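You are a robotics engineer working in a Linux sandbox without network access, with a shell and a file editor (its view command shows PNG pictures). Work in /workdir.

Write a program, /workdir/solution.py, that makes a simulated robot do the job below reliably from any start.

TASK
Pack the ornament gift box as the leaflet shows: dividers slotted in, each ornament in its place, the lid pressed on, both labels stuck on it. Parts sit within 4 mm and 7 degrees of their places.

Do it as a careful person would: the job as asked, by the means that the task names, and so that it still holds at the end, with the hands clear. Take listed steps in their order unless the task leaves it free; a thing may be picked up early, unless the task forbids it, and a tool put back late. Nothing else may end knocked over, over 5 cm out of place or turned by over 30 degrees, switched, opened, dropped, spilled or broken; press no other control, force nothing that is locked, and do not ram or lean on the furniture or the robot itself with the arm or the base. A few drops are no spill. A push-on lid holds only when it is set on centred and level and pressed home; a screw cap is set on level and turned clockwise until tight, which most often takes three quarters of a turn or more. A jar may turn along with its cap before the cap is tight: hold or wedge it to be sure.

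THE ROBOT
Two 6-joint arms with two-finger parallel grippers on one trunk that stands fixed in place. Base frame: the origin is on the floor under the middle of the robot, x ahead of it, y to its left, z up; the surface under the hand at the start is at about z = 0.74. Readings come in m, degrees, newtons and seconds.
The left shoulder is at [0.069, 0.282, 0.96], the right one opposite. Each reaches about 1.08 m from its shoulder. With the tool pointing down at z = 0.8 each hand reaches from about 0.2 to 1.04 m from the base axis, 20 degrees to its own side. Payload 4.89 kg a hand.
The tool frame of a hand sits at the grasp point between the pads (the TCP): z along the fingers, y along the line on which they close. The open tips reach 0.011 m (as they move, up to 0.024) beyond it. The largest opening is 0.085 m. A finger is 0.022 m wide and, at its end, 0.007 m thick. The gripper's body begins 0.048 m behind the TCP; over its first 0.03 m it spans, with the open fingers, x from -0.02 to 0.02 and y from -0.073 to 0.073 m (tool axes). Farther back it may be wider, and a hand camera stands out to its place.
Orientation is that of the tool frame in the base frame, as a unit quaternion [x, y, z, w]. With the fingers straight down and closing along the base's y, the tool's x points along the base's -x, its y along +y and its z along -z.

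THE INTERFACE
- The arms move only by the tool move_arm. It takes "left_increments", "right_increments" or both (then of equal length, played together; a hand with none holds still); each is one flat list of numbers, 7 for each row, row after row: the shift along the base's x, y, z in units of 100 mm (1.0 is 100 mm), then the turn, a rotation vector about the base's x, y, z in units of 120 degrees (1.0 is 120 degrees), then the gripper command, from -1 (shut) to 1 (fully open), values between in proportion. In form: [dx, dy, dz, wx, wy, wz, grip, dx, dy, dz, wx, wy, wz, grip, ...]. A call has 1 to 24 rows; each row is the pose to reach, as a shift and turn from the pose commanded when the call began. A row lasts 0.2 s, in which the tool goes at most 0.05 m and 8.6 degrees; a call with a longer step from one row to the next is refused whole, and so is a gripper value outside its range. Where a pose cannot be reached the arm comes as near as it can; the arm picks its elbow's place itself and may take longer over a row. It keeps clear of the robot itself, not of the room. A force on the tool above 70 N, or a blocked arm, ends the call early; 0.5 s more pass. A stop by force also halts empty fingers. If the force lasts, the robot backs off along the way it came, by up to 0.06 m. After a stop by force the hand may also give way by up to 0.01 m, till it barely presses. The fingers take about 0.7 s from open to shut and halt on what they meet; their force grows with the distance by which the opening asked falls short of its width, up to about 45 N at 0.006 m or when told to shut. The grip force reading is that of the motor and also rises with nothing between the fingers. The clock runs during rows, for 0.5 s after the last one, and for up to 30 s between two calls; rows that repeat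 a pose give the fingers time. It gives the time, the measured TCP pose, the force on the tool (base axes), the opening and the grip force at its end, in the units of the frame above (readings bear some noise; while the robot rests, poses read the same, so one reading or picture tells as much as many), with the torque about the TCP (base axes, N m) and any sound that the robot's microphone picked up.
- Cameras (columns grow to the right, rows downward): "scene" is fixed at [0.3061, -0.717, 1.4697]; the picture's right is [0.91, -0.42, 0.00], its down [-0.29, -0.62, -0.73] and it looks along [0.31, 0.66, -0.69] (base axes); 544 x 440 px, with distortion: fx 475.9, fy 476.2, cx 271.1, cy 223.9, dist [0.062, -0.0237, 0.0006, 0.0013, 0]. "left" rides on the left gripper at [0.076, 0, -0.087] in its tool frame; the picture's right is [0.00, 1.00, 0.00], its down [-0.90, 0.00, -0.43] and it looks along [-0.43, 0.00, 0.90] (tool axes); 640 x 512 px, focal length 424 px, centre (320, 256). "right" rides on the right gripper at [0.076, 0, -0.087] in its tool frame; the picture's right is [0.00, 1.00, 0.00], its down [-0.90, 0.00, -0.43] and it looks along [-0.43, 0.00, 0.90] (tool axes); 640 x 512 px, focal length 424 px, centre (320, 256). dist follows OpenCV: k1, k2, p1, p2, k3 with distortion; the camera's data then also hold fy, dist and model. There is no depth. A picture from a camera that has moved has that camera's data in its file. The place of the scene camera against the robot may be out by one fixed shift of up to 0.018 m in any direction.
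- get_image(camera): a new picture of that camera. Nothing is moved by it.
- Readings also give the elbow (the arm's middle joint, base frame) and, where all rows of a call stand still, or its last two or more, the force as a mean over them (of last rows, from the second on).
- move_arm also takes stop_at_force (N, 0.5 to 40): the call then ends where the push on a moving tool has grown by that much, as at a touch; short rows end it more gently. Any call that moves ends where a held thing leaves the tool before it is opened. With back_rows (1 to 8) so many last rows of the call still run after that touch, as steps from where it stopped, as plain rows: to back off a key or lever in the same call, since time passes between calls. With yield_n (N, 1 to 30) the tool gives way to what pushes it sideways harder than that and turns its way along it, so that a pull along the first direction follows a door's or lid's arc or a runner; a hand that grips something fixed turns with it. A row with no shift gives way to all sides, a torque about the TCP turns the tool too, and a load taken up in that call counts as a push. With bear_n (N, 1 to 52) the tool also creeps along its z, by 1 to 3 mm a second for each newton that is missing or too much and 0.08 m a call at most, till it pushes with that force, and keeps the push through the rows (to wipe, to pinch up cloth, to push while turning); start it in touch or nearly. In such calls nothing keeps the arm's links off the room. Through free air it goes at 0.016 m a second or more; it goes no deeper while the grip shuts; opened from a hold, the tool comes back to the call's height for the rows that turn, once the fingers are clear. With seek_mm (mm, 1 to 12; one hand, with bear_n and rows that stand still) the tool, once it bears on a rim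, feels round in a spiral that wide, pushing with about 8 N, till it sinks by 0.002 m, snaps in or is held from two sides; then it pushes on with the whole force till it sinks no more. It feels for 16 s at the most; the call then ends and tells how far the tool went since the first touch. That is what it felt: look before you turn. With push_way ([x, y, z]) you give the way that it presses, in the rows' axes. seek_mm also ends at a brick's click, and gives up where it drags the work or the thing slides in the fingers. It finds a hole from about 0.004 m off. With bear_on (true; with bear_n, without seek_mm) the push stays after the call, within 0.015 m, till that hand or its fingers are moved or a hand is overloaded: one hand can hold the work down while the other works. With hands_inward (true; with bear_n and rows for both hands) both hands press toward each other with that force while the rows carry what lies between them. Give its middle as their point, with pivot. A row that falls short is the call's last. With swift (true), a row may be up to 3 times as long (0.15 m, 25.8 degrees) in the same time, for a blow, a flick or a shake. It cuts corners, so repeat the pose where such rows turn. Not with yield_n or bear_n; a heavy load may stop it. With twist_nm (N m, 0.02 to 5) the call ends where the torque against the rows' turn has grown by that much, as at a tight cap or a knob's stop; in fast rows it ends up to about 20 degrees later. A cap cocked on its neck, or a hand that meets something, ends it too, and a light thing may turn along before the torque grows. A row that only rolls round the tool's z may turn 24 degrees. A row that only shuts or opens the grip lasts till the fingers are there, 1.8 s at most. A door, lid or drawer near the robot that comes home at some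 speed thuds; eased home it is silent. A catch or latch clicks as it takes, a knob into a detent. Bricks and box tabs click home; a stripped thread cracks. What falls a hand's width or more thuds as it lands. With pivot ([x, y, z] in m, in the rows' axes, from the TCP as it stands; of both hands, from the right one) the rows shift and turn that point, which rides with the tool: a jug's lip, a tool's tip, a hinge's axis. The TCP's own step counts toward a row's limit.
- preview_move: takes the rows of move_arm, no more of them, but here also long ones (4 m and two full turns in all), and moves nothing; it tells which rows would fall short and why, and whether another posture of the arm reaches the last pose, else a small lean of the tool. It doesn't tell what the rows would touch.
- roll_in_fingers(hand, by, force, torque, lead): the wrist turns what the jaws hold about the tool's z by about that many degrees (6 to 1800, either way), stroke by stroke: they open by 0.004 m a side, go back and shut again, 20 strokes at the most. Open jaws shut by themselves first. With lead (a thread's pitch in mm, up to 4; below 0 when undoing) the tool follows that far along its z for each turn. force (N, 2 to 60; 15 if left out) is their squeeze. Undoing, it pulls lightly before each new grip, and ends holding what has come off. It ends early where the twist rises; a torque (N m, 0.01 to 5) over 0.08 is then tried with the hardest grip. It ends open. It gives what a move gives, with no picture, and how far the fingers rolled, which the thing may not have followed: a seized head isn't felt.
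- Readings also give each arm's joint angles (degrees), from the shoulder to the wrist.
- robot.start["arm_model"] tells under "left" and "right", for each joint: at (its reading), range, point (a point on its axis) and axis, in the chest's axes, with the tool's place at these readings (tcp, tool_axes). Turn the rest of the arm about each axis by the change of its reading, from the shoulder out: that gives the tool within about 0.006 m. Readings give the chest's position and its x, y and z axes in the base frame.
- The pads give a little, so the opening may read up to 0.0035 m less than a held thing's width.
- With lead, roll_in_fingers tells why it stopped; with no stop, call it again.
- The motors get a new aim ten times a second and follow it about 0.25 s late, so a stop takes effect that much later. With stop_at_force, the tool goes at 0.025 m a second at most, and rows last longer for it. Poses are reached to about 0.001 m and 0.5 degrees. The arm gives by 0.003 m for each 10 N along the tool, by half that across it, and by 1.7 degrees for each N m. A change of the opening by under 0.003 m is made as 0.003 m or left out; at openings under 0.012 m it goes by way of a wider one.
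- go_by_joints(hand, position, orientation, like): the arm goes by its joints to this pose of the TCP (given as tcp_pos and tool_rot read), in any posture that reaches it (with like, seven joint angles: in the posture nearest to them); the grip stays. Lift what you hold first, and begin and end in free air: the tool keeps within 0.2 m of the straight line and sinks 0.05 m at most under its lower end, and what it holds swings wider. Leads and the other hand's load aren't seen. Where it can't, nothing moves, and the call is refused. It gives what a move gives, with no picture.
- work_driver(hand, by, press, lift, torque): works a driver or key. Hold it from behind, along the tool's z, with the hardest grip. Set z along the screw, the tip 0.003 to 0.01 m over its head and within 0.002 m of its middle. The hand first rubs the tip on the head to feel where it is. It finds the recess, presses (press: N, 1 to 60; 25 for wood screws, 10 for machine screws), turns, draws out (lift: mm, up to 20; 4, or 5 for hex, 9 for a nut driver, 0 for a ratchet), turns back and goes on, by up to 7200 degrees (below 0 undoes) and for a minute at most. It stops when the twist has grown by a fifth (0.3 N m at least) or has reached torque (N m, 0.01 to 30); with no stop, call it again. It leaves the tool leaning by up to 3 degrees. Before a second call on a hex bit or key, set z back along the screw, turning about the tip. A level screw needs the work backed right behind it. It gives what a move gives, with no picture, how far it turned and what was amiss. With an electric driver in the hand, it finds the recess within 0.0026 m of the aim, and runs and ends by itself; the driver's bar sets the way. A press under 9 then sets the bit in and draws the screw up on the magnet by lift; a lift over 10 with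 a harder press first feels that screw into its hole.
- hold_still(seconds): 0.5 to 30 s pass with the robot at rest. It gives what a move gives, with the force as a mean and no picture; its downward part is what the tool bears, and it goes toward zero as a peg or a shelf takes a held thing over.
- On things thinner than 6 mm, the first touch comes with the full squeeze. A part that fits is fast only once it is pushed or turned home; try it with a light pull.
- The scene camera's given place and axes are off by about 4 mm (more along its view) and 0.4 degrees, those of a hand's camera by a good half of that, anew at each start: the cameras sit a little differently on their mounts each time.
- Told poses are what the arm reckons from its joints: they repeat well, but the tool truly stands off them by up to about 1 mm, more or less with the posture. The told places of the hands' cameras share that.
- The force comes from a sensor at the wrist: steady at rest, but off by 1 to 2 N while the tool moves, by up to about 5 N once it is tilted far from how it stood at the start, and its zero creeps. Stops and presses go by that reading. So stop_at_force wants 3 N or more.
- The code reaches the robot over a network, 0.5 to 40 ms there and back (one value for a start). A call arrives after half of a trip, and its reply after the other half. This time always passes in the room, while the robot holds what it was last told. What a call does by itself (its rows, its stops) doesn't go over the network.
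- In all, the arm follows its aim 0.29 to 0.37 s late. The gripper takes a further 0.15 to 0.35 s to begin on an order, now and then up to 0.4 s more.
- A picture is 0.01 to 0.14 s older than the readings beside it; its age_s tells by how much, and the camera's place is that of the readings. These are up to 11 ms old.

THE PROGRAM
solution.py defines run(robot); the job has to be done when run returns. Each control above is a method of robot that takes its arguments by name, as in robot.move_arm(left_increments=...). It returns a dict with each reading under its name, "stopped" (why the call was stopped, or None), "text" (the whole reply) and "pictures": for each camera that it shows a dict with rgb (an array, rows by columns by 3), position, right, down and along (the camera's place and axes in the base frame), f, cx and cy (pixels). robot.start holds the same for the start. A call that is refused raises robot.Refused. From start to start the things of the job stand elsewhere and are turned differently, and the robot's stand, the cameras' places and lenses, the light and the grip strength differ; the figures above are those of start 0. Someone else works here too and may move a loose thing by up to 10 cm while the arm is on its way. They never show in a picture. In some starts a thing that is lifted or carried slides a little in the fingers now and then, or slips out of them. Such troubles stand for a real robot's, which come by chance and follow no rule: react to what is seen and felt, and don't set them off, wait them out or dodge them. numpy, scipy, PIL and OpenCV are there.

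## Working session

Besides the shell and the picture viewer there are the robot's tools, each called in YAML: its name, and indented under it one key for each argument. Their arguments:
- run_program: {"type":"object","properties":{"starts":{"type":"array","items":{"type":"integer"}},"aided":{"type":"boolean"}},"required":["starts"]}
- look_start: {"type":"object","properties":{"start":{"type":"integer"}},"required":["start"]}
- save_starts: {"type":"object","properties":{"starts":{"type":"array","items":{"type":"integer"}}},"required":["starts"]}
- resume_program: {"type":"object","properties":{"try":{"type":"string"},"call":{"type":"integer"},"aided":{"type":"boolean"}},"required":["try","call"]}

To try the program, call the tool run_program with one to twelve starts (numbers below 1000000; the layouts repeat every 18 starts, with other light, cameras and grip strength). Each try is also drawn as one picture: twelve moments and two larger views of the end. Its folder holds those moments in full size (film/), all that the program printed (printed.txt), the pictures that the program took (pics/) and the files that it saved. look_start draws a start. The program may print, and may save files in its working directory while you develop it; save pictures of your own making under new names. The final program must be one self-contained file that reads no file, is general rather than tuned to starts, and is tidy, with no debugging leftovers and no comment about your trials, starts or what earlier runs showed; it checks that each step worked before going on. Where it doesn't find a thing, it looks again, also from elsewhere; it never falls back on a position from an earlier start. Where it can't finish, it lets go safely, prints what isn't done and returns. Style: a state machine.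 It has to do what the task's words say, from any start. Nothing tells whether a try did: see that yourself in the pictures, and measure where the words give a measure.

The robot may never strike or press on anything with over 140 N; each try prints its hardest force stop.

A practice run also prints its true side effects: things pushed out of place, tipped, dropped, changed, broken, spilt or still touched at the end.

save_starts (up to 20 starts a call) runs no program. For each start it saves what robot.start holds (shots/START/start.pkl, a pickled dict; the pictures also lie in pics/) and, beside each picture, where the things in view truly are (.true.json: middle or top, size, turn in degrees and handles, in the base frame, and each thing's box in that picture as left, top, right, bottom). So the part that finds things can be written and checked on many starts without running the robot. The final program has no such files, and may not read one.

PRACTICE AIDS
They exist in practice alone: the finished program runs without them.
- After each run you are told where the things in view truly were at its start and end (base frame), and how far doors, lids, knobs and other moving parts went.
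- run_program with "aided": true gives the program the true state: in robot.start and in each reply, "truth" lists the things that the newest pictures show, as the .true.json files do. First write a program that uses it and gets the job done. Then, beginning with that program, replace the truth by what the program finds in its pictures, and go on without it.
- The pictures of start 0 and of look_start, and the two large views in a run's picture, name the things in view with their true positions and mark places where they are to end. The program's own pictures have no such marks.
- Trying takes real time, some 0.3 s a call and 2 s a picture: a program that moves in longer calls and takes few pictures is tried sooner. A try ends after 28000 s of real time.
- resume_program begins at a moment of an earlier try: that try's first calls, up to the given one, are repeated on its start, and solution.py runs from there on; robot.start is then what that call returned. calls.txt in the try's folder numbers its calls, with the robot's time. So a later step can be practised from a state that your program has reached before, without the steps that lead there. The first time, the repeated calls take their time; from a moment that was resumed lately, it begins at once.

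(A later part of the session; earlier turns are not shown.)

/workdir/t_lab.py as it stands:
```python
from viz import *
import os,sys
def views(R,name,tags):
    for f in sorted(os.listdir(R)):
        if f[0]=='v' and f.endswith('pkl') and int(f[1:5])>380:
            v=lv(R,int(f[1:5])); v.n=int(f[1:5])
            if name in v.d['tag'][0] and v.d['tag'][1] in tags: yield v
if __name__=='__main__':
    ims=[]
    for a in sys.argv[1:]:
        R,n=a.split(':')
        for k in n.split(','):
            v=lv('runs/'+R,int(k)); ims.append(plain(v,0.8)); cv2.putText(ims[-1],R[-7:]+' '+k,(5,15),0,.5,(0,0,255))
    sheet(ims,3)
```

View /workdir/tmp/a.png

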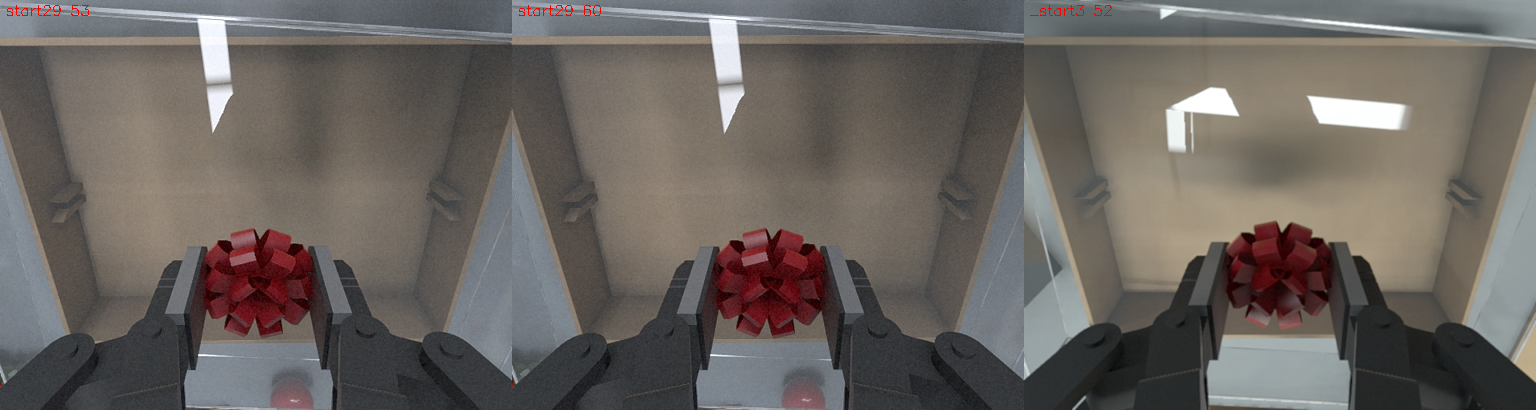

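```bash
cd /workdir && wc -l src/*.py && cat src/60_lid.py
```

```text
    97 src/10_geometry.py
    93 src/20_view.py
   180 src/25_outline.py
   111 src/26_fixtures.py
   207 src/27_ornaments.py
   103 src/28_fallen.py
   267 src/30_arm.py
   255 src/40_bench.py
   185 src/50_steps.py
   240 src/52_divider.py
   354 src/55_ornament.py
   351 src/60_lid.py
    56 src/70_run.py
  2499 total


LID_ON = RIM + 0.0025       # height of its top when it is home
BOW_MIDDLE = 0.008          # over the lid's top


def fit_bow(view, point):
    return fit_ornament([view], "bow", Frame(point, 0.0), z_play=0.01)


class Lid(Step):
    """Takes the lid by its bow and presses it onto the tray."""

    def __init__(self, bench):
        super().__init__(bench, "the lid")
        self.snapped = False
        self.attempts = 0

    def measure(self):
        """Looks closely at each red thing that may be the bow until the lid shows under one."""
        bench = self.bench
        places = [bench.lid.pos] if bench.lid else []
        bench.lid = None
        for _ in range(8):
            likely = [t for t in bench.things if t.kind == "bow" or (SHAPES[t.kind].colour == "red" and t.blur > 0.35)]
            if not places and not likely:
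                return False
            wanted = None if places else min(likely, key=lambda t: t.frame.pos[1] - (t.kind == "bow"))
            view = bench.look_at(places.pop() if places else wanted.frame.pos, 0.3, slant=10)
            bench.things = [t for t in bench.things if t is not wanted]
            bench.note(view)
            for bow in [t for t in bench.things if t.kind == "bow" and t.blur < 0.4]:
                start = view.on_level(view.project(bow.frame.pos), LID_TOP + BOW_MIDDLE)
                share, frame = fit_lid(view, fit_bow(view, start)[1].pos, LID_TOP)
                if share > 0.35:
                    bench.lid = frame
                    bench.things = [t for t in bench.things if length(flat(t.frame.pos - frame.pos)) > 0.05]
                    return True
                bow.blur = 0.41 + length(flat(view.pos - bow.frame.pos))
        return False

    def find(self):
        return State.PICK if self.measure() else State.SEARCH

    def goal(self, turned, height=0.0):
        return Frame(at_height(self.bench.tray.pos, LID_ON + height), self.bench.tray.yaw + turned)

    def plan(self):
        bench = self.bench
        clutter = bench.clutter(but=bench.lid)
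        for lean in [np.zeros(3)] + [size * heading(way) for size in (10, 20, 30) for way in (0, 180, 90, 270)]:
            for arm in bench.nearer_first(bench.lid.pos):
                room, moves = bench.room(arm), []
                for twist, turned in itertools.product((90, 270, 0, 180), (0, 180)):
                    hold = Hold(tips_at((0, 0, 0.0025 + 0.0003 * length(lean)), twist, lean, 0.036))
                    pick, put = hold.pose(arm, bench.lid), hold.pose(arm, self.goal(turned))
                    if (self.grasp_gap(arm, pick, 0.06, 0.036, np.vstack([room, clutter])) >= 0
                            and bench.is_free(arm, [put, put.raised(0.07)], 0.036, room)):
                        cost = abs(pick.yaw - put.yaw) + 0.5 * abs(put.yaw - arm.outward(put.pos)) + 200 * (twist % 180 == 0)
                        moves.append((cost, len(moves), Move(arm, pick, 0.06, hold, turn=turned), put))
                for _, _, move, put in sorted(moves):
                    if self.can_go(arm, move.pick.backed(0.05), put.raised(0.07)):
                        return move
        raise Trouble("no arm can take it")

    def pick(self):
        bench = self.bench
        self.move = move = self.plan()
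        view = self.hover()
        share, bow = fit_bow(view, bench.lid.pos + BOW_MIDDLE * UP)
        if share < 0.5 or length(flat(bow.pos - bench.lid.pos)) > 0.004:
            bench.lid = None
            bench.note(view)
            return State.FIND
        share, frame = fit_outline([view], LID, home_in([view], LID, bench.lid, 0.003, 1.5)[1])
        move.pick = move.hold.pose(move.arm, frame if share > 0.25 else bench.lid)
        self.come_down()
        self.take(0.031, (0.032, 0.046), corners(span(0.1, 0.05), span(0.07, 0.035), (-0.015,)), 0.022)
        self.lift()
        bench.lid = None
        return State.PLACE

    def see_in_hand(self, view):
        """Measures how it sits in the fingers: its place by the bow, its turn by its outline."""
        move = self.move
        frame = move.hold.frame(move.arm.actual)
        share, bow = fit_bow(view, frame.pos + BOW_MIDDLE * UP)
        if share > 0.7:
            frame = Frame(at_height(bow.pos, frame.pos[2]), frame.yaw)
        share, lined = fit_outline([view], LID, home_in([view], LID, frame, 0.001, 2.0)[1])
        move.hold = Hold.of(Frame(frame.pos, lined.yaw if share > 0.25 else frame.yaw), move.arm.actual)

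    def hook_corner(self, level):
        """Dips one corner over the tray's, draws it up against the walls and levels off."""
        arm, tray = self.move.arm, self.bench.tray
        corner = (-1) ** self.attempts * np.array([1.0, 1.0, 0.0])
        outward, dip = spin(tray.yaw) @ corner, spin(tray.yaw) @ (corner * (0.9, 1.2, 0.0))
        tipped = replace(level, lean=np.subtract(level.lean, 1.5 * dip)).raised(0.006)
        arm.go(tipped.shifted(0.004 * outward + 0.008 * UP), step=0.003)
        if arm.touch(tipped.shifted(0.004 * outward), 4):
            raise Trouble("it caught on the tray's rim")
        arm.go(tipped.shifted(-0.0015 * outward), step=0.0005)
        if arm.touch(level.shifted(-0.0015 * outward), 5):
            raise Trouble("it caught on the tray's rim")

    def place(self):
        move, arm = self.move, self.move.arm

        def pose(height):
            return move.hold.pose(arm, self.goal(move.turn, height))

        self.see_in_hand(self.show_tray(pose(0.07)))
        arm.go(pose(0.036), step=0.015, rest=2)
        view = arm.look()
        self.bench.track_tray(view)
        self.see_in_hand(view)
        self.attempts += 1
        if self.attempts > 1:
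            self.hook_corner(pose(0.026))
        else:
            arm.go(pose(0.036), step=0.003)
        if arm.touch(arm.pose.at_height(pose(0.004).pos[2]), 4) and arm.pose.pos[2] > pose(0.007).pos[2]:
            raise Trouble("it caught on the tray's rim")
        weight = arm.force[2]
        for depth in np.arange(-0.002, 0.03, 0.0015):
            arm.follow(arm.pose.at_height(pose(-depth).pos[2]), step=0.002)
            self.snapped = "snap" in str(arm.reading.get("heard"))
            if self.snapped or arm.force[2] - weight > 52:
                break
        arm.follow(replace(arm.pose, pos=at_height(arm.pose.pos, max(arm.actual.pos[2], pose(0.0).pos[2]))), step=0.003)
        arm.grip(0.06)
        arm.go(arm.pose.backed(0.05), step=0.015, rest=0)
        return State.CHECK

    def check(self):
        bench = self.bench
        view = bench.look_at(bench.tray.pos, 0.3, slant=10)
        if not bench.track_tray(view):
            bench.refind_tray(bench.arm)
            return State.CHECK
        share, bow = fit_bow(view, self.goal(0.0, BOW_MIDDLE).pos)
        if share < 0.4 or length(flat(bow.pos - bench.tray.pos)) > 0.008:
            bench.note(view)
            return State.FIND
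        if not self.snapped:
            raise Trouble("it did not snap home")
        bench.lid = self.goal(0.0)
        return State.DONE


class Label(Step):
    """Peels a label off the dispenser and sticks it on the lid, while the other hand holds the box."""
    vital = False
    PLACES = ((-0.0683, -0.0522), (0.068, -0.0523))     # on the lid
    FOLD = -0.0083          # where a label bends in front of the fingers
    FLAP = 0.033            # from there to its free end
    STUB = 0.005            # from there to the finger tips

    def __init__(self, bench, name, index):
        super().__init__(bench, name)
        self.index = index
        self.outline = Outline([Edge(a, b, REDDER) for a, b, _ in sides(0.025, LABEL_WIDTHS[index] / 2, 0.0)], 0.003)
        self.end = Outline(LABEL_ENDS[index], 0.002)
        self.free_end = Outline([Edge(a, b, REDDER) for a, b, out in sides(0.006, LABEL_WIDTHS[index] / 2, 0.0, (0.019, 0))
                                 if out[0] > -1], 0.002)
        self.on_dispenser = Outline(LABEL_ENDS[index] + DISPENSER_EDGES, 0.003)
        self.carried = False

    def is_on_dispenser(self, view):
        return self.end.shows([view], self.bench.dispenser, 0.001) > 0.3

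    def keep_facing(self, frame):
        """The dispenser's new frame, the same way round as before."""
        return Frame(frame.pos, frame.yaw + 180 * (abs(wrap(frame.yaw - self.bench.dispenser.yaw)) > 90))

    def find(self):
        bench = self.bench
        view = bench.look_at(bench.dispenser.pos, 0.24, slant=10)
        score, frame = find_dispenser([view])
        if score < 0.35:
            return State.SEARCH
        bench.dispenser = self.keep_facing(fit_outline([view], DISPENSER, frame)[1])
        if not self.is_on_dispenser(view):
            raise Trouble("it is neither on the dispenser nor in its place")
        return State.PICK

    def search(self):
        super().search()
        score, frame = find_dispenser(self.bench.views)
        if score > 0.12:
            self.bench.dispenser = self.keep_facing(frame)
        return State.FIND

    def goal(self, index, turned):
        lid = Frame(at_height(self.bench.tray.pos, LID_ON), self.bench.tray.yaw + turned)
        return Frame(lid.place((*self.PLACES[index], 0.0)), lid.yaw)

    def laying(self, arm, index, turned, side):
        """Poses from over the lid down onto it. The label's free end comes straight down on its place
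        and stays there while the fingers go round it."""
        goal, poses = self.goal(index, turned), []
        for angle, lean in ((60, 30), (45, 30), (30, 25), (15, 12), (0, 0)):
            fold = goal.place(np.array([self.FOLD + self.FLAP, 0, 0]) + turn([0, angle, 0]) @ (-self.FLAP, 0, 0))
            poses.append(arm.unwound(tips_at(fold, goal.yaw + side, lean * heading(goal.yaw)).backed(self.STUB)))
        return [poses[0].raised(0.025)] + poses

    def holding(self, arm, poses):
        """The pose in which the other hand holds the lid down, clear of this one."""
        bench, other = self.bench, arm.partner
        blocks = np.vstack([bench.room(other, pose) for pose in poses[::2] + poses[-1:]] + [bench.clutter()[:2]]
                           + [block(bench.lid, (0, 0, 0), (0, 0, 0), 0.026)])
        on_the_way = np.vstack([bench.room(other, poses[0]), bench.clutter()])
        for lean in (30, 48):
            choices = []
            for x, y, way, yaw in itertools.product(span(0.095, 0.095), (-0.065, 0.065), range(0, 360, 45), (-90, 90, 180)):
                spot = at_height(bench.tray.place((x, y, 0)), LID_ON)
                pose = other.unwound(tips_at(spot, way + yaw, lean * heading(way)))
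                gap = min(clearance(blocks, other.spheres(p, 0.0)) for p in (pose, pose.raised(0.04)))
                choices.append((-gap, len(choices), pose))
            for gap, _, pose in sorted(choices)[:12]:
                if gap < -0.012 and bench.route(other, pose.raised(0.02), on_the_way, other.park):
                    return pose
        return None

    def pinch(self, arm, index, side, lean):
        """The pose in which the fingers close on a label's end."""
        dispenser = self.bench.dispenser
        return arm.unwound(tips_at(dispenser.place((-0.0328, LABEL_ROWS[index], 0.0005)), dispenser.yaw + side,
                                   lean * heading(dispenser.yaw)))

    def find_move(self, index, turned):
        """A way in which a label can be taken and laid, starting with both arms parked; None if there is none."""
        bench = self.bench
        for arm, side in itertools.product(bench.nearer_first(bench.dispenser.pos), (90, -90)):
            poses, room = self.laying(arm, index, turned, side), bench.room(arm)
            if not (bench.is_free(arm, poses, 0.046, room) and self.holding(arm, poses)):
                continue
            for lean in (45, 38, 30):
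                pick, opening = self.pinch(arm, index, side, lean), 0.046 * np.cos(np.radians(lean))
                way = bench.route(arm, pick.backed(0.03), room)
                if (way and bench.is_free(arm, [pick, pick.backed(0.03), pick.raised(0.05)], opening,
                                          np.vstack([room, bench.clutter()[2:]]))
                        and self.can_go(arm, pick.backed(0.03), poses[0]) and arm.reaches(*way, pick)):
                    return Move(arm, pick, opening, Hold(Pose(np.zeros(3), side)), turn=turned)
        return None

    def plan(self):
        """The first label settles which way round both go on: so that the arms can do both."""
        bench = self.bench
        for arm in (bench.arm.partner, bench.arm):
            bench.make_way(arm)
        options = [[self.find_move(index, turned) for index in range(self.index, 2)]
                   for turned in ((0, 180) if bench.label_turn is None else (bench.label_turn,))]
        move = max(options, key=lambda moves: sum(100 + length(move.pick.lean) for move in moves if move))[0]
        if move is None:
            raise Trouble("no arm can take it")
        return move

    def pick(self):
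        bench = self.bench
        self.move = move = self.plan()
        arm = move.arm
        bench.measure_tray(arm)
        bench.travel(arm, move.pick.backed(0.03), opening=move.opening, rest=2)
        view = arm.look()
        score, frame = home_in([view], self.on_dispenser, bench.dispenser, 0.004, 0.0)
        if score < 0.3:
            return State.FIND
        bench.dispenser = fit_outline([view], self.on_dispenser, frame, free=2)[1]
        move.pick = self.pinch(arm, self.index, move.hold.tool.yaw, length(move.pick.lean))
        arm.go(move.pick.backed(0.025), rest=0)
        if arm.touch(move.pick, 5):
            raise Trouble("the fingers met something on the way to it")
        arm.grip(0.0)
        arm.go(move.pick.raised(0.05), step=0.005)
        if self.is_on_dispenser(arm.look()):
            raise Trouble("it did not come off the dispenser")
        self.carried, bench.label_turn = True, move.turn
        return State.PLACE

    def place(self):
        bench, move, arm = self.bench, self.move, self.move.arm
        other, side = arm.partner, move.hold.tool.yaw
        bench.travel(arm, self.laying(arm, self.index, move.turn, side)[0], rest=2)
        measured = bench.tray
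        if bench.track_tray(arm.look()) and length(bench.tray.pos - measured.pos) < 0.0045:
            bench.tray = measured
        else:
            bench.refind_tray(arm)
        poses, goal = self.laying(arm, self.index, move.turn, side), self.goal(self.index, move.turn)
        holding = self.holding(arm, poses)
        if holding is None:
            raise Trouble("the other hand cannot hold the box")
        bench.travel(arm, poses[0])
        bench.travel(other, holding.raised(0.02), arm.pose, opening=0.0, rest=3)
        if not other.touch(holding.raised(-0.01), 5):
            raise Trouble("the other hand did not meet the lid")
        other.bear_down(12)
        bench.arm = arm
        arm.go(poses[1].raised(0.006), step=0.01, rest=0)
        arm.go(*poses[1:], step=0.003)
        self.carried = False
        self.stick(goal, arm.unwound(tips_at(goal.place((self.FOLD, 0, 0)), goal.yaw + side)))
        for opening in (0.027, 0.0):
            pressing = arm.unwound(tips_at(goal.pos, goal.yaw + side, opening=opening))
            arm.go(pressing.raised(0.012), opening=opening, rest=4)
            arm.touch(pressing.raised(-0.008), 10, step=0.002)
            arm.go(pressing.raised(0.012), step=0.003, rest=0)
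        arm.go(arm.pose.at_height(CRUISE))
        other.go(holding.raised(0.03), step=0.004)
        return State.CHECK

    def stick(self, goal, at_fold):
        """Opens the fingers bit by bit, pressing each time. Until the glue has taken, the label follows
        one finger or the other, so the hand first brings its free end back to its place."""
        arm, along = self.move.arm, heading(goal.yaw)
        arm.touch(at_fold.raised(-0.008), 10, step=0.002)
        for opening in (0.013, 0.022, 0.034):
            arm.grip(opening)
            for _ in range(2):
                score, frame = home_in([arm.look()], self.free_end, goal, 0.009, 0.0)
                error = goal.local(frame.pos)[0]
                print("      end", opening, round(score, 2), (goal.local(frame.pos) / MM).round(1))
                if score < 0.45 or abs(error) < 0.0018 or opening > 0.015:
                    break
                arm.follow(arm.pose.shifted(0.0005 * UP - error * along), step=0.002, rest=2)
            arm.touch(arm.pose.raised(-0.008), 10, step=0.002)
        arm.grip(0.046)
        arm.go(arm.pose.raised(0.02), step=0.003)

    def check(self):
        bench = self.bench
        if bench.label_turn is None:
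            return State.FIND
        goal = self.goal(self.index, bench.label_turn)
        for slant in (0, 25, 45):
            view = bench.look_at((goal.pos + at_height(bench.tray.pos, LID_ON)) / 2, 0.25, slant=slant)
            bench.track_tray(view)
            goal = self.goal(self.index, bench.label_turn)
            share, frame = home_in([view], self.outline, goal, 0.015, 12.0)
            if share > 0.55:
                self.judge(length(frame.pos - goal.pos) / MM, wrap(frame.yaw - goal.yaw))
                self.seen = (share, goal.local(frame.pos) / MM, wrap(frame.yaw - goal.yaw))
                return State.DONE
        return State.FIND

    def recover(self):
        for arm in (self.bench.arm, self.bench.arm.partner):
            if arm.pose.pos[2] < CRUISE - 0.03:
                arm.follow(arm.pose.raised(0.03), step=0.006)
        return State.PLACE if self.carried else State.CHECK
```

```bash
cd /workdir && cat src/25_outline.py && cat t_lid.py
```

```text
# ------------------------------------------------------------------ fitting outlines

WARMER = np.array([1.0, 0.0, -1.0])
LIGHTER = np.array([0.33, 0.34, 0.33])
REDDER = np.array([1.0, 0.0, 0.0])


@dataclass
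class Edge:
    """A straight edge. Seen from above, its left side exceeds its right side in `cue`.
    With `facing`, it shows only to a camera that stands on that side of it."""
    start: tuple
    end: tuple
    cue: np.ndarray
    facing: tuple = (0.0, 0.0, 0.0)


class Outline:
    """The edges of a thing, as points along them in the thing's own frame."""

    def __init__(self, edges, spacing=0.005):
        rows = []
        for edge in edges:
            start, run = np.array(edge.start, float), np.subtract(edge.end, edge.start)
            count = max(2, int(length(run) / spacing))
            rows += [np.r_[start + run * (k + 0.5) / count, run / length(run), edge.cue, edge.facing]
                     for k in range(count)]
        self.points, self.tangents, self.cues, self.facing = np.hsplit(np.array(rows), 4)

    def in_view(self, view, spots, axes):
        """For the thing at each spot: pixels, leftward normals and what can be seen."""
        points = np.asarray(spots)[..., None, :] + self.points @ axes.T
        pixels = view.project(points)
        along = view.project(points + MM * self.tangents @ axes.T) - pixels
        along /= np.linalg.norm(along, axis=-1, keepdims=True) + 1e-9
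        shown = ((view.pos - points) * (self.facing @ axes.T)).sum(-1) >= 0
        return pixels, along[..., ::-1] * [1, -1], shown, shown & view.lookup(view.clear, pixels)

    def contrast(self, colours_at, width, scale):
        """How plainly the edges show, given the colours at a distance in pixels across them."""
        left, right = colours_at(width), colours_at(-width)
        return ((left - right) * self.cues).sum(-1) / (20 + (left + right).mean(-1) / 2)

    def score(self, views, spots, axes, step):
        """How well it shows at each spot, to within a step."""
        total, weight = 0.0, 0.0
        for view in views:
            pixels, normals, shown, seen = self.in_view(view, spots, axes)
            scale = view.f / length(spots.mean(0) - view.pos)
            contrast = self.contrast(lambda k: view.sample(view.smooth, pixels + k * normals),
                                     max(1.5, step * scale), scale)
            total = total + (contrast / (np.abs(contrast) + 0.15) * seen).sum(1)
            weight = weight + 0.3 * shown.sum(1) + 0.7 * seen.sum(1)
        return total / np.maximum(weight, 1)

    def shows(self, views, frame, step):
        return self.score(views, frame.pos[None], frame.axes, step)[0]


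class Lines(Outline):
    """An outline of thin light lines, as on clear plastic."""

    def contrast(self, colours_at, width, scale):
        middle, left, right = (colours_at(k * max(2.0, 0.0016 * scale)).mean(-1) for k in (0, 1, -1))
        return 3 * (middle - np.maximum(left, right)) / (20 + middle)


class Creases(Outline):
    """An outline whose edges may be lighter on either side, as card is against card."""

    def contrast(self, colours_at, width, scale):
        left, right = colours_at(width), colours_at(-width)
        return 3 * np.maximum(np.abs(left - right).max(-1) / (20 + (left + right).mean(-1) / 2) - 0.025, 0)


def sides(half_x, half_y, z, middle=(0.0, 0.0)):
    """Start, end and outward direction of a level rectangle's sides, anticlockwise."""
    ring = np.array([(-1, -1), (1, -1), (1, 1), (-1, 1), (-1, -1)]) * [half_x, half_y] + middle
    outward = np.array([(0, -1, 0), (1, 0, 0), (0, 1, 0), (-1, 0, 0)], float)
    return [((*a, z), (*b, z), out) for a, b, out in zip(ring, ring[1:], outward)]


def span(half, step):
    count = int(round(half / step))
    return np.arange(-count, count + 1) * step


def search_outline(views, outline, spots, yaws, step, handicap=0.0):
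    """The score and frame, out of these spots and yaws, at which the outline shows best."""
    best = (-np.inf, None)
    for yaw in yaws:
        score = outline.score(views, spots, spin(yaw), step) - handicap
        if score.max() > best[0]:
            best = (float(score.max()), Frame(spots[score.argmax()], float(yaw)))
    return best


def home_in(views, outline, frame, reach, yaw_reach, finest=0.0006):
    """Searches round a frame in ever finer steps. Where the pictures leave it open, the frame stays."""
    radius = np.linalg.norm(outline.points[:, :2], axis=1).max()
    start, pull = frame.pos, 0.04 / reach
    while True:
        step = max(reach / 6, finest)
        yaw_step = np.degrees(step / radius)
        spots = frame.pos + corners(span(reach, step), span(reach, step), (0.0,))
        score, frame = search_outline(views, outline, spots, frame.yaw + span(yaw_reach, yaw_step), step,
                                      pull * np.linalg.norm(spots - start, axis=1))
        if step <= finest:
            return score, frame
        reach, yaw_reach = 2 * step, min(2 * yaw_step, yaw_reach)


def measure_edges(view, outline, frame, window=2.5):
    """The nearest edge at each point of an outline: indices, pixels and normals."""
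    pixels, normals, _, seen = outline.in_view(view, frame.pos, frame.axes)
    steps = span(window, 0.25)
    grid = (pixels[:, None] + steps[:, None, None, None] * normals[:, None]
            + span(3, 1)[:, None] * (normals[:, None, ::-1] * [1, -1]))
    contrast = outline.contrast(lambda k: view.sample(view.smooth, grid + k * normals[:, None]).mean(2),
                                0.75, view.scale(frame.pos))
    peak = contrast.argmax(0)
    inner = np.clip(peak, 1, len(steps) - 2)
    before, top, after = (contrast[inner + k, np.arange(len(peak))] for k in (-1, 0, 1))
    offset = steps[inner] + 0.125 * (after - before) / (2 * top - before - after + 1e-6)
    good = seen & (peak == inner) & (top > 0.04)
    return np.flatnonzero(good), (pixels + offset[:, None] * normals)[good], normals[good]


def misfit(view, outline, frame, measured):
    index, pixels, normals = measured
    return ((view.project(frame.place(outline.points[index])) - pixels) * normals).sum(1)


def fit_outline(views, outline, frame, free=3, both_ways=False):
    """Fits the first `free` figures of a frame to the edges near it: the share of the outline that agrees,
    and the frame. With `both_ways` it is the share of the lengthwise edges or of the others, whichever is less."""
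    stiffness = np.array([0.05, 0.05, 0.05, 0.3, 0.05, 0.05])[:free]
    for _ in range(2):
        found = [measure_edges(view, outline, frame) for view in views]

        def errors(change):
            parts = [misfit(v, outline, frame.moved(change), m) for v, m in zip(views, found)]
            return np.concatenate(parts + [stiffness * change])

        result = least_squares(errors, np.zeros(free), loss="soft_l1", f_scale=0.3)
        frame = frame.moved(result.x)
    shown, seen = np.sum([outline.in_view(view, frame.pos, frame.axes)[2:] for view in views], 0)
    agreeing = np.concatenate([index for index, _, _ in found])[np.abs(result.fun[:-free]) < 0.8]
    lengthwise = np.abs(outline.tangents[:, 0]) > 0.5
    groups = (lengthwise, ~lengthwise) if both_ways else (lengthwise | ~lengthwise,)
    return min(group[agreeing].sum() / max(seen[group].sum(), shown[group].sum() / 2 / len(groups), 1)
               for group in groups), frame


def fit_at_any_depth(view, outline, frame):
    """The frame in which a camera that is not yet calibrated sees an outline."""
    ray = (frame.pos - view.pos) / length(frame.pos - view.pos)
    tries = [home_in([view], outline, Frame(frame.pos + depth * ray, frame.yaw), 0.012, 3.0, 0.001)
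             for depth in span(0.015, 0.003)]
    return fit_outline([view], outline, max(tries, key=lambda t: t[0])[1], free=4)


def calibrate(views, outline, frames):
    """A camera's error on its mount, from views of one thing and its rough frame in each."""
    frame, mount = Frame(at_height(frames[0].pos, RIM), frames[0].yaw), np.zeros(6)
    for _ in range(3):
        found = [measure_edges(v, outline, f) for v, f in zip(views, frames)]

        def errors(x):
            for view in views:
                view.remount(x[:6])
            parts = [misfit(v, outline, frame.moved(x[6:]), m) for v, m in zip(views, found)]
            return np.concatenate(parts + [np.repeat(x[:6] / [6, 6, 15, 0.6, 0.6, 0.6], 16)])

        result = least_squares(errors, np.r_[mount, 0, 0, 0], loss="soft_l1", f_scale=0.3)
        mount, frame = result.x[:6], frame.moved(result.x[6:])
        errors(np.r_[mount, 0, 0, 0])
        frames = [frame] * len(views)
    return mount, frame, float(np.median(np.abs(result.fun[:-96])))
from t_lab import *
for R in sorted(glob.glob('runs/06[125]*')+glob.glob('runs/052*')):
    log=open(R+'/log.txt').read()
    if '#16' not in log: continue
    a=int(log.split('#16')[1].split('@')[1].split()[0]); k=0; o='%-12s caught %d'%(R[5:],log.count("caught on the tray"))
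    for f in sorted(os.listdir(R)):
        if f[0]=='v' and f.endswith('pkl') and a<int(f[1:5])<a+45:
            v=lv(R,int(f[1:5]))
            if v.d['tag']!=('the lid','place') or v.pose.pos[2]>.86: continue
            T=ttray(v); s,fr=fit_outline([v],TRAY_FINE,home_in([v],TRAY_FINE,v.tray,.005,2)[1],both_ways=True)
            o+=' tray %.2f %s %.1f'%(s,((fr.pos-T.pos)*1000)[:2].round(1),fr.yaw-T.yaw)
            top=v.pose.pos[2]-tip_reach(.036)-.0025
            sb,bow=fit_bow(v,at_height(v.pose.pos,top+BOW_MIDDLE))
            F=Frame(at_height(bow.pos,top),fr.yaw); sl,L=fit_outline([v],LID,home_in([v],LID,F,0.001,2.0)[1])
            s6,L6=fit_outline([v],LID,L,free=6)
            loc=lambda p:((p-v.pose.pos)@spin(v.pose.yaw)*1000)[:2].round(1)
            o+=' | bow %.2f %s | lid %.2f %s y%.1f | 6: %.2f %s dz%.1f p%.1f r%.1f'%(sb,loc(bow.pos),sl,loc(L.pos),L.yaw-fr.yaw,s6,loc(L6.pos),(L6.pos[2]-top)*1000,L6.pitch,L6.roll)
            o+=' tw%d'%(abs(wrap(v.pose.yaw-fr.yaw,180))+.5)
            break
    print(o)
```

```bash
cd /workdir && cat src/10_geometry.py src/20_view.py src/26_fixtures.py && cat t_lab.py viz.py
```

```text
import itertools
from collections import Counter
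from contextlib import suppress
from copy import copy
from dataclasses import dataclass, replace
from enum import Enum
from functools import cached_property, lru_cache

import cv2
import numpy as np
from scipy.ndimage import map_coordinates
from scipy.optimize import least_squares
from scipy.spatial.transform import Rotation

MM = 0.001
UP = np.array([0.0, 0.0, 1.0])
TABLE = 0.74
FLOOR = TABLE + 0.004                       # inside of the tray
RIM = TABLE + 0.044
DOWNWARD = np.diag([-1.0, 1.0, -1.0])       # tool axes at yaw 0
CAMERA_AT = np.array([0.076, 0.0, -0.087])  # in tool axes
CAMERA_ALONG = np.array([-0.431, 0.0, 0.902])


# ------------------------------------------------------------------ geometry

def turn(vector):
    """Rotation matrix of a rotation vector in degrees."""
    return Rotation.from_rotvec(vector, degrees=True).as_matrix()


def spin(yaw):
    return turn([0.0, 0.0, yaw])


def heading(yaw):
    return np.array([np.cos(np.radians(yaw)), np.sin(np.radians(yaw)), 0.0])


def bearing(vector):
    return float(np.degrees(np.arctan2(vector[1], vector[0])))


def wrap(angle, period=360.0):
    return (angle + period / 2) % period - period / 2


def length(vector):
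    return float(np.linalg.norm(vector))


def flat(vector):
    return np.array([vector[0], vector[1], 0.0])


def at_height(point, z):
    return np.array([point[0], point[1], z])


@dataclass
class Frame:
    """Where a thing is: its origin and its turn about the vertical. If it is not level,
    `pitch` lowers its +x end and `roll` turns it about its x."""
    pos: np.ndarray
    yaw: float
    pitch: float = 0.0
    roll: float = 0.0

    @cached_property
    def axes(self):
        return Rotation.from_euler("ZYX", [self.yaw, self.pitch, self.roll], degrees=True).as_matrix()

    def place(self, local):
        return self.pos + np.asarray(local, float) @ self.axes.T

    def local(self, point):
        return (np.asarray(point) - self.pos) @ self.axes

    def moved(self, change):
        """Changed by (dx, dy, dyaw[, dz, dpitch, droll]), in millimetres and degrees."""
        dx, dy, dyaw, dz, dpitch, droll = np.r_[change, np.zeros(6 - len(change))]
        return Frame(self.pos + MM * np.array([dx, dy, dz]), self.yaw + dyaw, self.pitch + dpitch, self.roll + droll)


def frame_from(pos, axes):
    return Frame(np.array(pos, float), *Rotation.from_matrix(axes).as_euler("ZYX", degrees=True))


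def tip_reach(opening):
    """How far the finger tips stand out beyond the TCP."""
    return float(np.interp(opening, [0.0, 0.02, 0.035, 0.05, 0.065, 0.085],
                           [0.024, 0.0238, 0.0227, 0.0207, 0.0176, 0.011]))


def corners(xs, ys, zs):
    return np.array(list(itertools.product(xs, ys, zs)), float)


# ------------------------------------------------------------------ pictures

class View:
    """A picture of a hand camera, with that camera's place."""

    def __init__(self, picture, opening, mount, grey=None):
        self.grey = grey
        self.rgb = picture["rgb"].astype(np.float32)
        self.f = picture["f"]
        self.centre = np.array([picture["cx"], picture["cy"]])
        self.told_pos = np.array(picture["position"], float)
        axes = np.column_stack([picture["right"], picture["down"], picture["along"]])
        self.told_axes = Rotation.from_matrix(axes).as_matrix()
        self.remount(mount)
        self.clear = self._beside_fingers(opening)
        self.smooth = cv2.GaussianBlur(self.rgb, (0, 0), 0.7)

    def remount(self, mount):
        """Applies the camera's error on its mount: shift (mm) and turn (degrees)."""
        self.pos = self.told_pos + self.told_axes @ mount[:3] * MM
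        self.axes = self.told_axes @ turn(mount[3:])

    def _beside_fingers(self, opening):
        tool_to_camera = np.array([[0.0, 1.0, 0.0], [-0.902, 0.0, -0.431], CAMERA_ALONG])
        tip, half = tip_reach(opening), opening / 2
        pad = corners((-0.011, 0.011), (half, half + 0.013), (tip - 0.04, tip))
        links = np.vstack([corners((-0.014, 0.014), (half, half + 0.03), (tip - 0.04,)),
                           corners((-0.02, 0.02), (0.02, 0.07), (-0.07,))])
        hidden = np.zeros(self.rgb.shape[:2], np.uint8)
        for part, side in itertools.product((pad, links), (1, -1)):
            seen = (part * [1, side, 1] - CAMERA_AT) @ tool_to_camera.T
            pixels = self.centre + self.f * seen[:, :2] / seen[:, 2:]
            cv2.fillConvexPoly(hidden, cv2.convexHull(pixels.astype(np.int32)), 1)
        hidden = cv2.dilate(hidden, np.ones((25, 25), np.uint8))
        hidden[:3], hidden[-3:], hidden[:, :3], hidden[:, -3:] = 1, 1, 1, 1
        return hidden == 0

    def project(self, points):
        seen = (np.asarray(points) - self.pos) @ self.axes
        return self.centre + self.f * seen[..., :2] / np.maximum(seen[..., 2:], 1e-3)

    def rays(self, pixels):
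        offsets = (np.asarray(pixels, float) - self.centre) / self.f
        rays = np.concatenate([offsets, np.ones_like(offsets[..., :1])], -1) @ self.axes.T
        return rays / np.linalg.norm(rays, axis=-1, keepdims=True)

    def on_level(self, pixels, z):
        rays = self.rays(pixels)
        return self.pos + rays * (z - self.pos[2]) / np.minimum(rays[..., 2:], -1e-3)

    def lookup(self, image, pixels):
        """Values of the nearest pixels; outside the picture, those of its border."""
        columns = np.clip(np.rint(pixels[..., 0]), 0, image.shape[1] - 1).astype(int)
        rows = np.clip(np.rint(pixels[..., 1]), 0, image.shape[0] - 1).astype(int)
        return image[rows, columns]

    def sees(self, points):
        return self.lookup(self.clear, self.project(points))

    def sample(self, image, pixels):
        pixels = np.asarray(pixels, np.float32)
        grid = pixels.reshape(len(pixels), -1, 2)
        values = cv2.remap(image, grid[..., 0], grid[..., 1], cv2.INTER_LINEAR,
                           borderMode=cv2.BORDER_REPLICATE)
        return values.reshape(pixels.shape[:-1] + image.shape[2:])

    def scale(self, point):
        """Pixels to a metre at a point."""
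        return self.f / ((point - self.pos) @ self.axes[:, 2])

    @cached_property
    def colours(self):
        """Masks of the colours that stand out from both the grey table and kraft card."""
        logs = np.log(self.smooth + 4) - self.grey
        warm, blue = logs[..., 0] - logs[..., 1], logs[..., 2] - logs[..., 1]
        redness, light = warm + 0.8 * blue, logs.max(-1)
        glare = (self.smooth[..., :2].min(-1) > 249) & (self.smooth[..., 2] < 248)
        return {"red": redness > 0.55,
                "brown": (redness > 0.11) & (redness <= 0.55) & (blue < -0.1),
                "gold": (redness < -0.15) & (warm > 0.06),
                "green": (redness < -0.13) & (warm <= 0.06) & (light < -0.25),
                "lime": (redness < -0.13) & (warm <= 0.06) & (light > 0.1) | glare,
                "kraft": (np.abs(redness) < 0.11) & (blue < -0.14),
                "silver": (np.abs(warm) < 0.13) & (np.abs(blue) < 0.2)}


def table_grey(views):
    """The logarithm of the bare table's colour, as one camera sees it."""
    spots = corners(np.arange(0.35, 0.95, 0.005), np.arange(-0.5, 0.55, 0.005), (TABLE,))
    logs = np.vstack([np.log(v.lookup(v.smooth, v.project(spots[v.sees(spots)])) + 4) for v in views])
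    coolness = logs[:, 2] - logs[:, 0]
    return np.median(logs[np.abs(coolness - np.percentile(coolness, 85)) < 0.08], 0)


# ------------------------------------------------------------------ seeing the larger things

DIVIDER_TOP = TABLE + 0.042                 # as it stands in the rack
DIVIDER_HEIGHT = 0.036
LID_TOP = TABLE + 0.030                     # as it lies on the table
DISPENSER_TOP = TABLE + 0.040
LEAFLET_RISE = np.array([0.164, 0.0, 0.266])
LABEL_ROWS = (0.032, -0.032)                # on the dispenser: the price label and the caution label
LABEL_WIDTHS = (0.030, 0.025)
RACK = [(0.108, -0.034), (0.078, 0.0), (0.078, 0.034)]   # half length and place of each divider


def divider_edges(half, y=0.0):
    edges = [Edge(a, b, REDDER) for a, b, _ in sides(half, 0.0015, 0.0, (0.0, y))]
    for side in (1, -1):
        face = [(side * x, y - side * 0.0015, z) for x, z in (
            (-half, 0), (-half, -DIVIDER_HEIGHT), (-0.06, -DIVIDER_HEIGHT),
            (0.06, -DIVIDER_HEIGHT), (half, -DIVIDER_HEIGHT), (half, 0))]
        edges += [Edge(face[k], face[k + 1], WARMER, (0, -side, 0)) for k in (0, 1, 3, 4)]
    return edges


def rack_outline(slots):
    """The rack with these dividers in it, as it stands out from the table."""
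    edges = [Edge(a, b, WARMER) for a, b, _ in sides(0.053, 0.044, -0.032)]
    for half, y in slots:
        edges += divider_edges(half, y)[4:]
        for first, last in ((-half, -0.06), (0.06, half)):
            edges += [Edge((first, y - 0.0015, 0), (last, y - 0.0015, 0), WARMER, (0, 1, 0)),
                      Edge((last, y + 0.0015, 0), (first, y + 0.0015, 0), WARMER, (0, -1, 0))]
    return Outline(edges, 0.011)


TRAY_SHAPE = ([Edge(a, b, WARMER, -out) for a, b, out in sides(0.112, 0.082, 0.0)]
              + [Edge(a, b, WARMER, out) for a, b, out in sides(0.112, 0.082, TABLE - RIM)])
TRAY_ROUGH = Outline(TRAY_SHAPE, 0.016)
TRAY_FINE = Outline(TRAY_SHAPE[:4]
                    + [Edge(a, b, LIGHTER, out) for a, b, out in sides(0.112, 0.082, 0.0)]
                    + [Edge(a, b, -LIGHTER, -out) for a, b, out in sides(0.109, 0.079, 0.0)])
LID = Lines([Edge(a, b, LIGHTER) for a, b, _ in sides(0.1133, 0.0833, 0.0)])
DISPENSER_EDGES = [Edge(a, b, np.array([0.0, 1.0, -1.0])) for a, b, _ in sides(0.0255, 0.0595, 0.0)]
DISPENSER = Outline(DISPENSER_EDGES, 0.004)
LABEL_ENDS = [[Edge(a, b, REDDER) for a, b, out in sides(0.0112, width / 2, 0.0, (-0.0384, y)) if out[0] < 1]
              for y, width in zip(LABEL_ROWS, LABEL_WIDTHS)]
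LEAFLET = Outline([Edge((0, 0.21, 0), (0, -0.21, 0), LIGHTER),
                   Edge((0, -0.21, 0), LEAFLET_RISE * 0.7 + (0, -0.21, 0), LIGHTER),
                   Edge(LEAFLET_RISE * 0.7 + (0, 0.21, 0), (0, 0.21, 0), LIGHTER)], 0.015)
TABLE_END = Outline([Edge((0.42, 0, 0), (0.95, 0, 0), WARMER)], 0.01)


def scan(views, outline, spots, yaws, step):
    """Searches coarsely for an outline, and then finely: its score and frame."""
    _, frame = search_outline(views, outline, spots, yaws, step)
    return home_in(views, outline, frame, 1.5 * step, yaws[1] - yaws[0] if len(yaws) > 1 else 0.0, 0.001)


def on_kraft(views, spots):
    """Those of the spots at which some view shows kraft card."""
    masks = [cv2.blur(view.colours["kraft"].astype(np.float32), (15, 15)) > 0.3 for view in views]
    return spots[np.any([v.lookup(m & v.clear, v.project(spots)) for v, m in zip(views, masks)], 0)]


def find_tray(views):
    spots = on_kraft(views, corners(np.arange(0.3, 0.9, 0.01), np.arange(-0.3, 0.3, 0.01), (RIM,)))
    return scan(views, TRAY_ROUGH, spots, np.arange(0, 180, 5), 0.01) if len(spots) else (0.0, None)


def find_rack(views, slots, tray):
    spots = on_kraft(views, corners(np.arange(0.45, 1.1, 0.007), np.arange(-0.3, 0.3, 0.007), (TABLE + 0.015,)))
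    spots = spots[(np.abs(tray.local(spots))[:, :2] > (0.14, 0.11)).any(1)] + (DIVIDER_TOP - TABLE - 0.015) * UP
    return scan(views, rack_outline(slots), spots, np.arange(-170, 0, 6), 0.007) if len(spots) else (0.0, None)


def find_leaflet(views):
    spots = corners(np.arange(0.65, 1.15, 0.008), np.arange(-0.25, 0.25, 0.008), (TABLE,))
    return scan(views, LEAFLET, spots, span(6, 3), 0.008)


def find_left_wall(views):
    """The y of the wall at the table's left end, from the table's free right end."""
    spots = corners((0.0,), np.arange(-0.75, -0.45, 0.003), (TABLE,))
    return search_outline(views, TABLE_END, spots, [0.0], 0.003)[1].pos[1] + 1.255


def find_dispenser(views):
    """The dispenser's score and frame; the labels stand out over its -x side."""
    patches = []
    for view in views:
        mask = cv2.morphologyEx((view.colours["lime"] & view.clear).astype(np.uint8), cv2.MORPH_OPEN, disc(5))
        _, labels, stats, _ = cv2.connectedComponentsWithStats(mask)
        for k in np.flatnonzero(stats[1:, cv2.CC_STAT_AREA] > 300) + 1:
            patches.append(view.on_level(np.argwhere(labels == k)[:, ::-1], DISPENSER_TOP))
    best = (0.0, None)
    for points in patches:
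        (x, y), (width, depth), yaw = cv2.minAreaRect((points[:, :2] / MM).astype(np.float32))
        frame = Frame(np.array([x * MM, y * MM, DISPENSER_TOP]), yaw + 90 * (width > depth))
        best = max(best, home_in(views, DISPENSER, frame, 0.012, 6.0), key=lambda fit: fit[0])
    score, frame = best
    if frame is None:
        return best
    ends = Outline(LABEL_ENDS[0] + LABEL_ENDS[1], 0.003)
    return score, max((frame, frame.moved((0, 0, 180))), key=lambda way: ends.shows(views, way, 0.0015))


def fit_lid(view, bow, z):
    """The lid under a bow, its top at that height: the share of its outline that agrees, and its frame."""
    spots = at_height(bow, z) + corners(span(0.004, 0.001), span(0.004, 0.001), (0.0,))
    _, frame = search_outline([view], LID, spots, span(90, 0.5), 0.001)
    return fit_outline([view], LID, home_in([view], LID, frame, 0.002, 1.0)[1])
from viz import *
import os,sys
def views(R,name,tags):
    for f in sorted(os.listdir(R)):
        if f[0]=='v' and f.endswith('pkl') and int(f[1:5])>380:
            v=lv(R,int(f[1:5])); v.n=int(f[1:5])
            if name in v.d['tag'][0] and v.d['tag'][1] in tags: yield v
if __name__=='__main__':
    ims=[]
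    for a in sys.argv[1:]:
        R,n=a.split(':')
        for k in n.split(','):
            v=lv('runs/'+R,int(k)); ims.append(plain(v,0.8)); cv2.putText(ims[-1],R[-7:]+' '+k,(5,15),0,.5,(0,0,255))
    sheet(ims,3)
from core import *
from geo import lp,gam
def overlay(v,O,f,measure=None,sc=1.5):
    measure=measure or measure_edges
    m=measure(v,O,f); e=misfit(v,O,f,m)
    im=np.clip(cv2.resize(gam(v.rgb[:,:,::-1],0.7)*(0.6+0.4*v.clear[...,None]),None,fx=sc,fy=sc,interpolation=cv2.INTER_CUBIC),0,255).astype(np.uint8)
    px,_,_,seen=O.in_view(v,f.pos,f.axes)
    for p in px[seen]: cv2.circle(im,tuple(((p+.5)*sc-.5).round().astype(int)),1,(255,0,0),-1)
    for p,x in zip(m[1],e): cv2.circle(im,tuple(((p+.5)*sc-.5).round().astype(int)),1,(0,255,0) if abs(x)<.8 else (0,0,255),-1)
    return im
def sheet(ims,n,f='tmp/a.png'):
    ims=list(ims)
    while len(ims)%n: ims.append(ims[0]*0)
    cv2.imwrite(f,np.vstack([np.hstack(ims[i:i+n]) for i in range(0,len(ims),n)]))
import pickle,glob
np.set_printoptions(precision=3,suppress=True,linewidth=200)
def lv(run,n):
    d=pickle.load(open(glob.glob(f'/workdir/runs/{run:03d}_*')[0]+f'/v{n:04d}.pkl','rb')) if isinstance(run,int) else pickle.load(open(f'{run}/v{n:04d}.pkl','rb'))
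    v=View(d,d['opening'],d['mount'],d['grey']); v.d=d; v.truth=d['truth']; v.pose=Pose(*d['pose']); v.tray=d['tray'] and Frame(*d['tray']); return v
def ttray(v):
    t=[x for x in v.truth or [] if 'kraft tray' in x['name']]
    return t and Frame(at_height(t[0]['centre'],RIM),v.tray.yaw+wrap(t[0]['yaw']-v.tray.yaw,180))
def plain(v,sc=1.0): return np.clip(cv2.resize(gam(v.rgb[:,:,::-1],0.7),None,fx=sc,fy=sc,interpolation=cv2.INTER_CUBIC),0,255).astype(np.uint8)
def dots(im,v,pts,col=(0,255,0),sc=1.0,r=1):
    for p in v.project(np.atleast_2d(pts)): cv2.circle(im,tuple(((p+.5)*sc-.5).round().astype(int)),r,col,-1)
    return im
```

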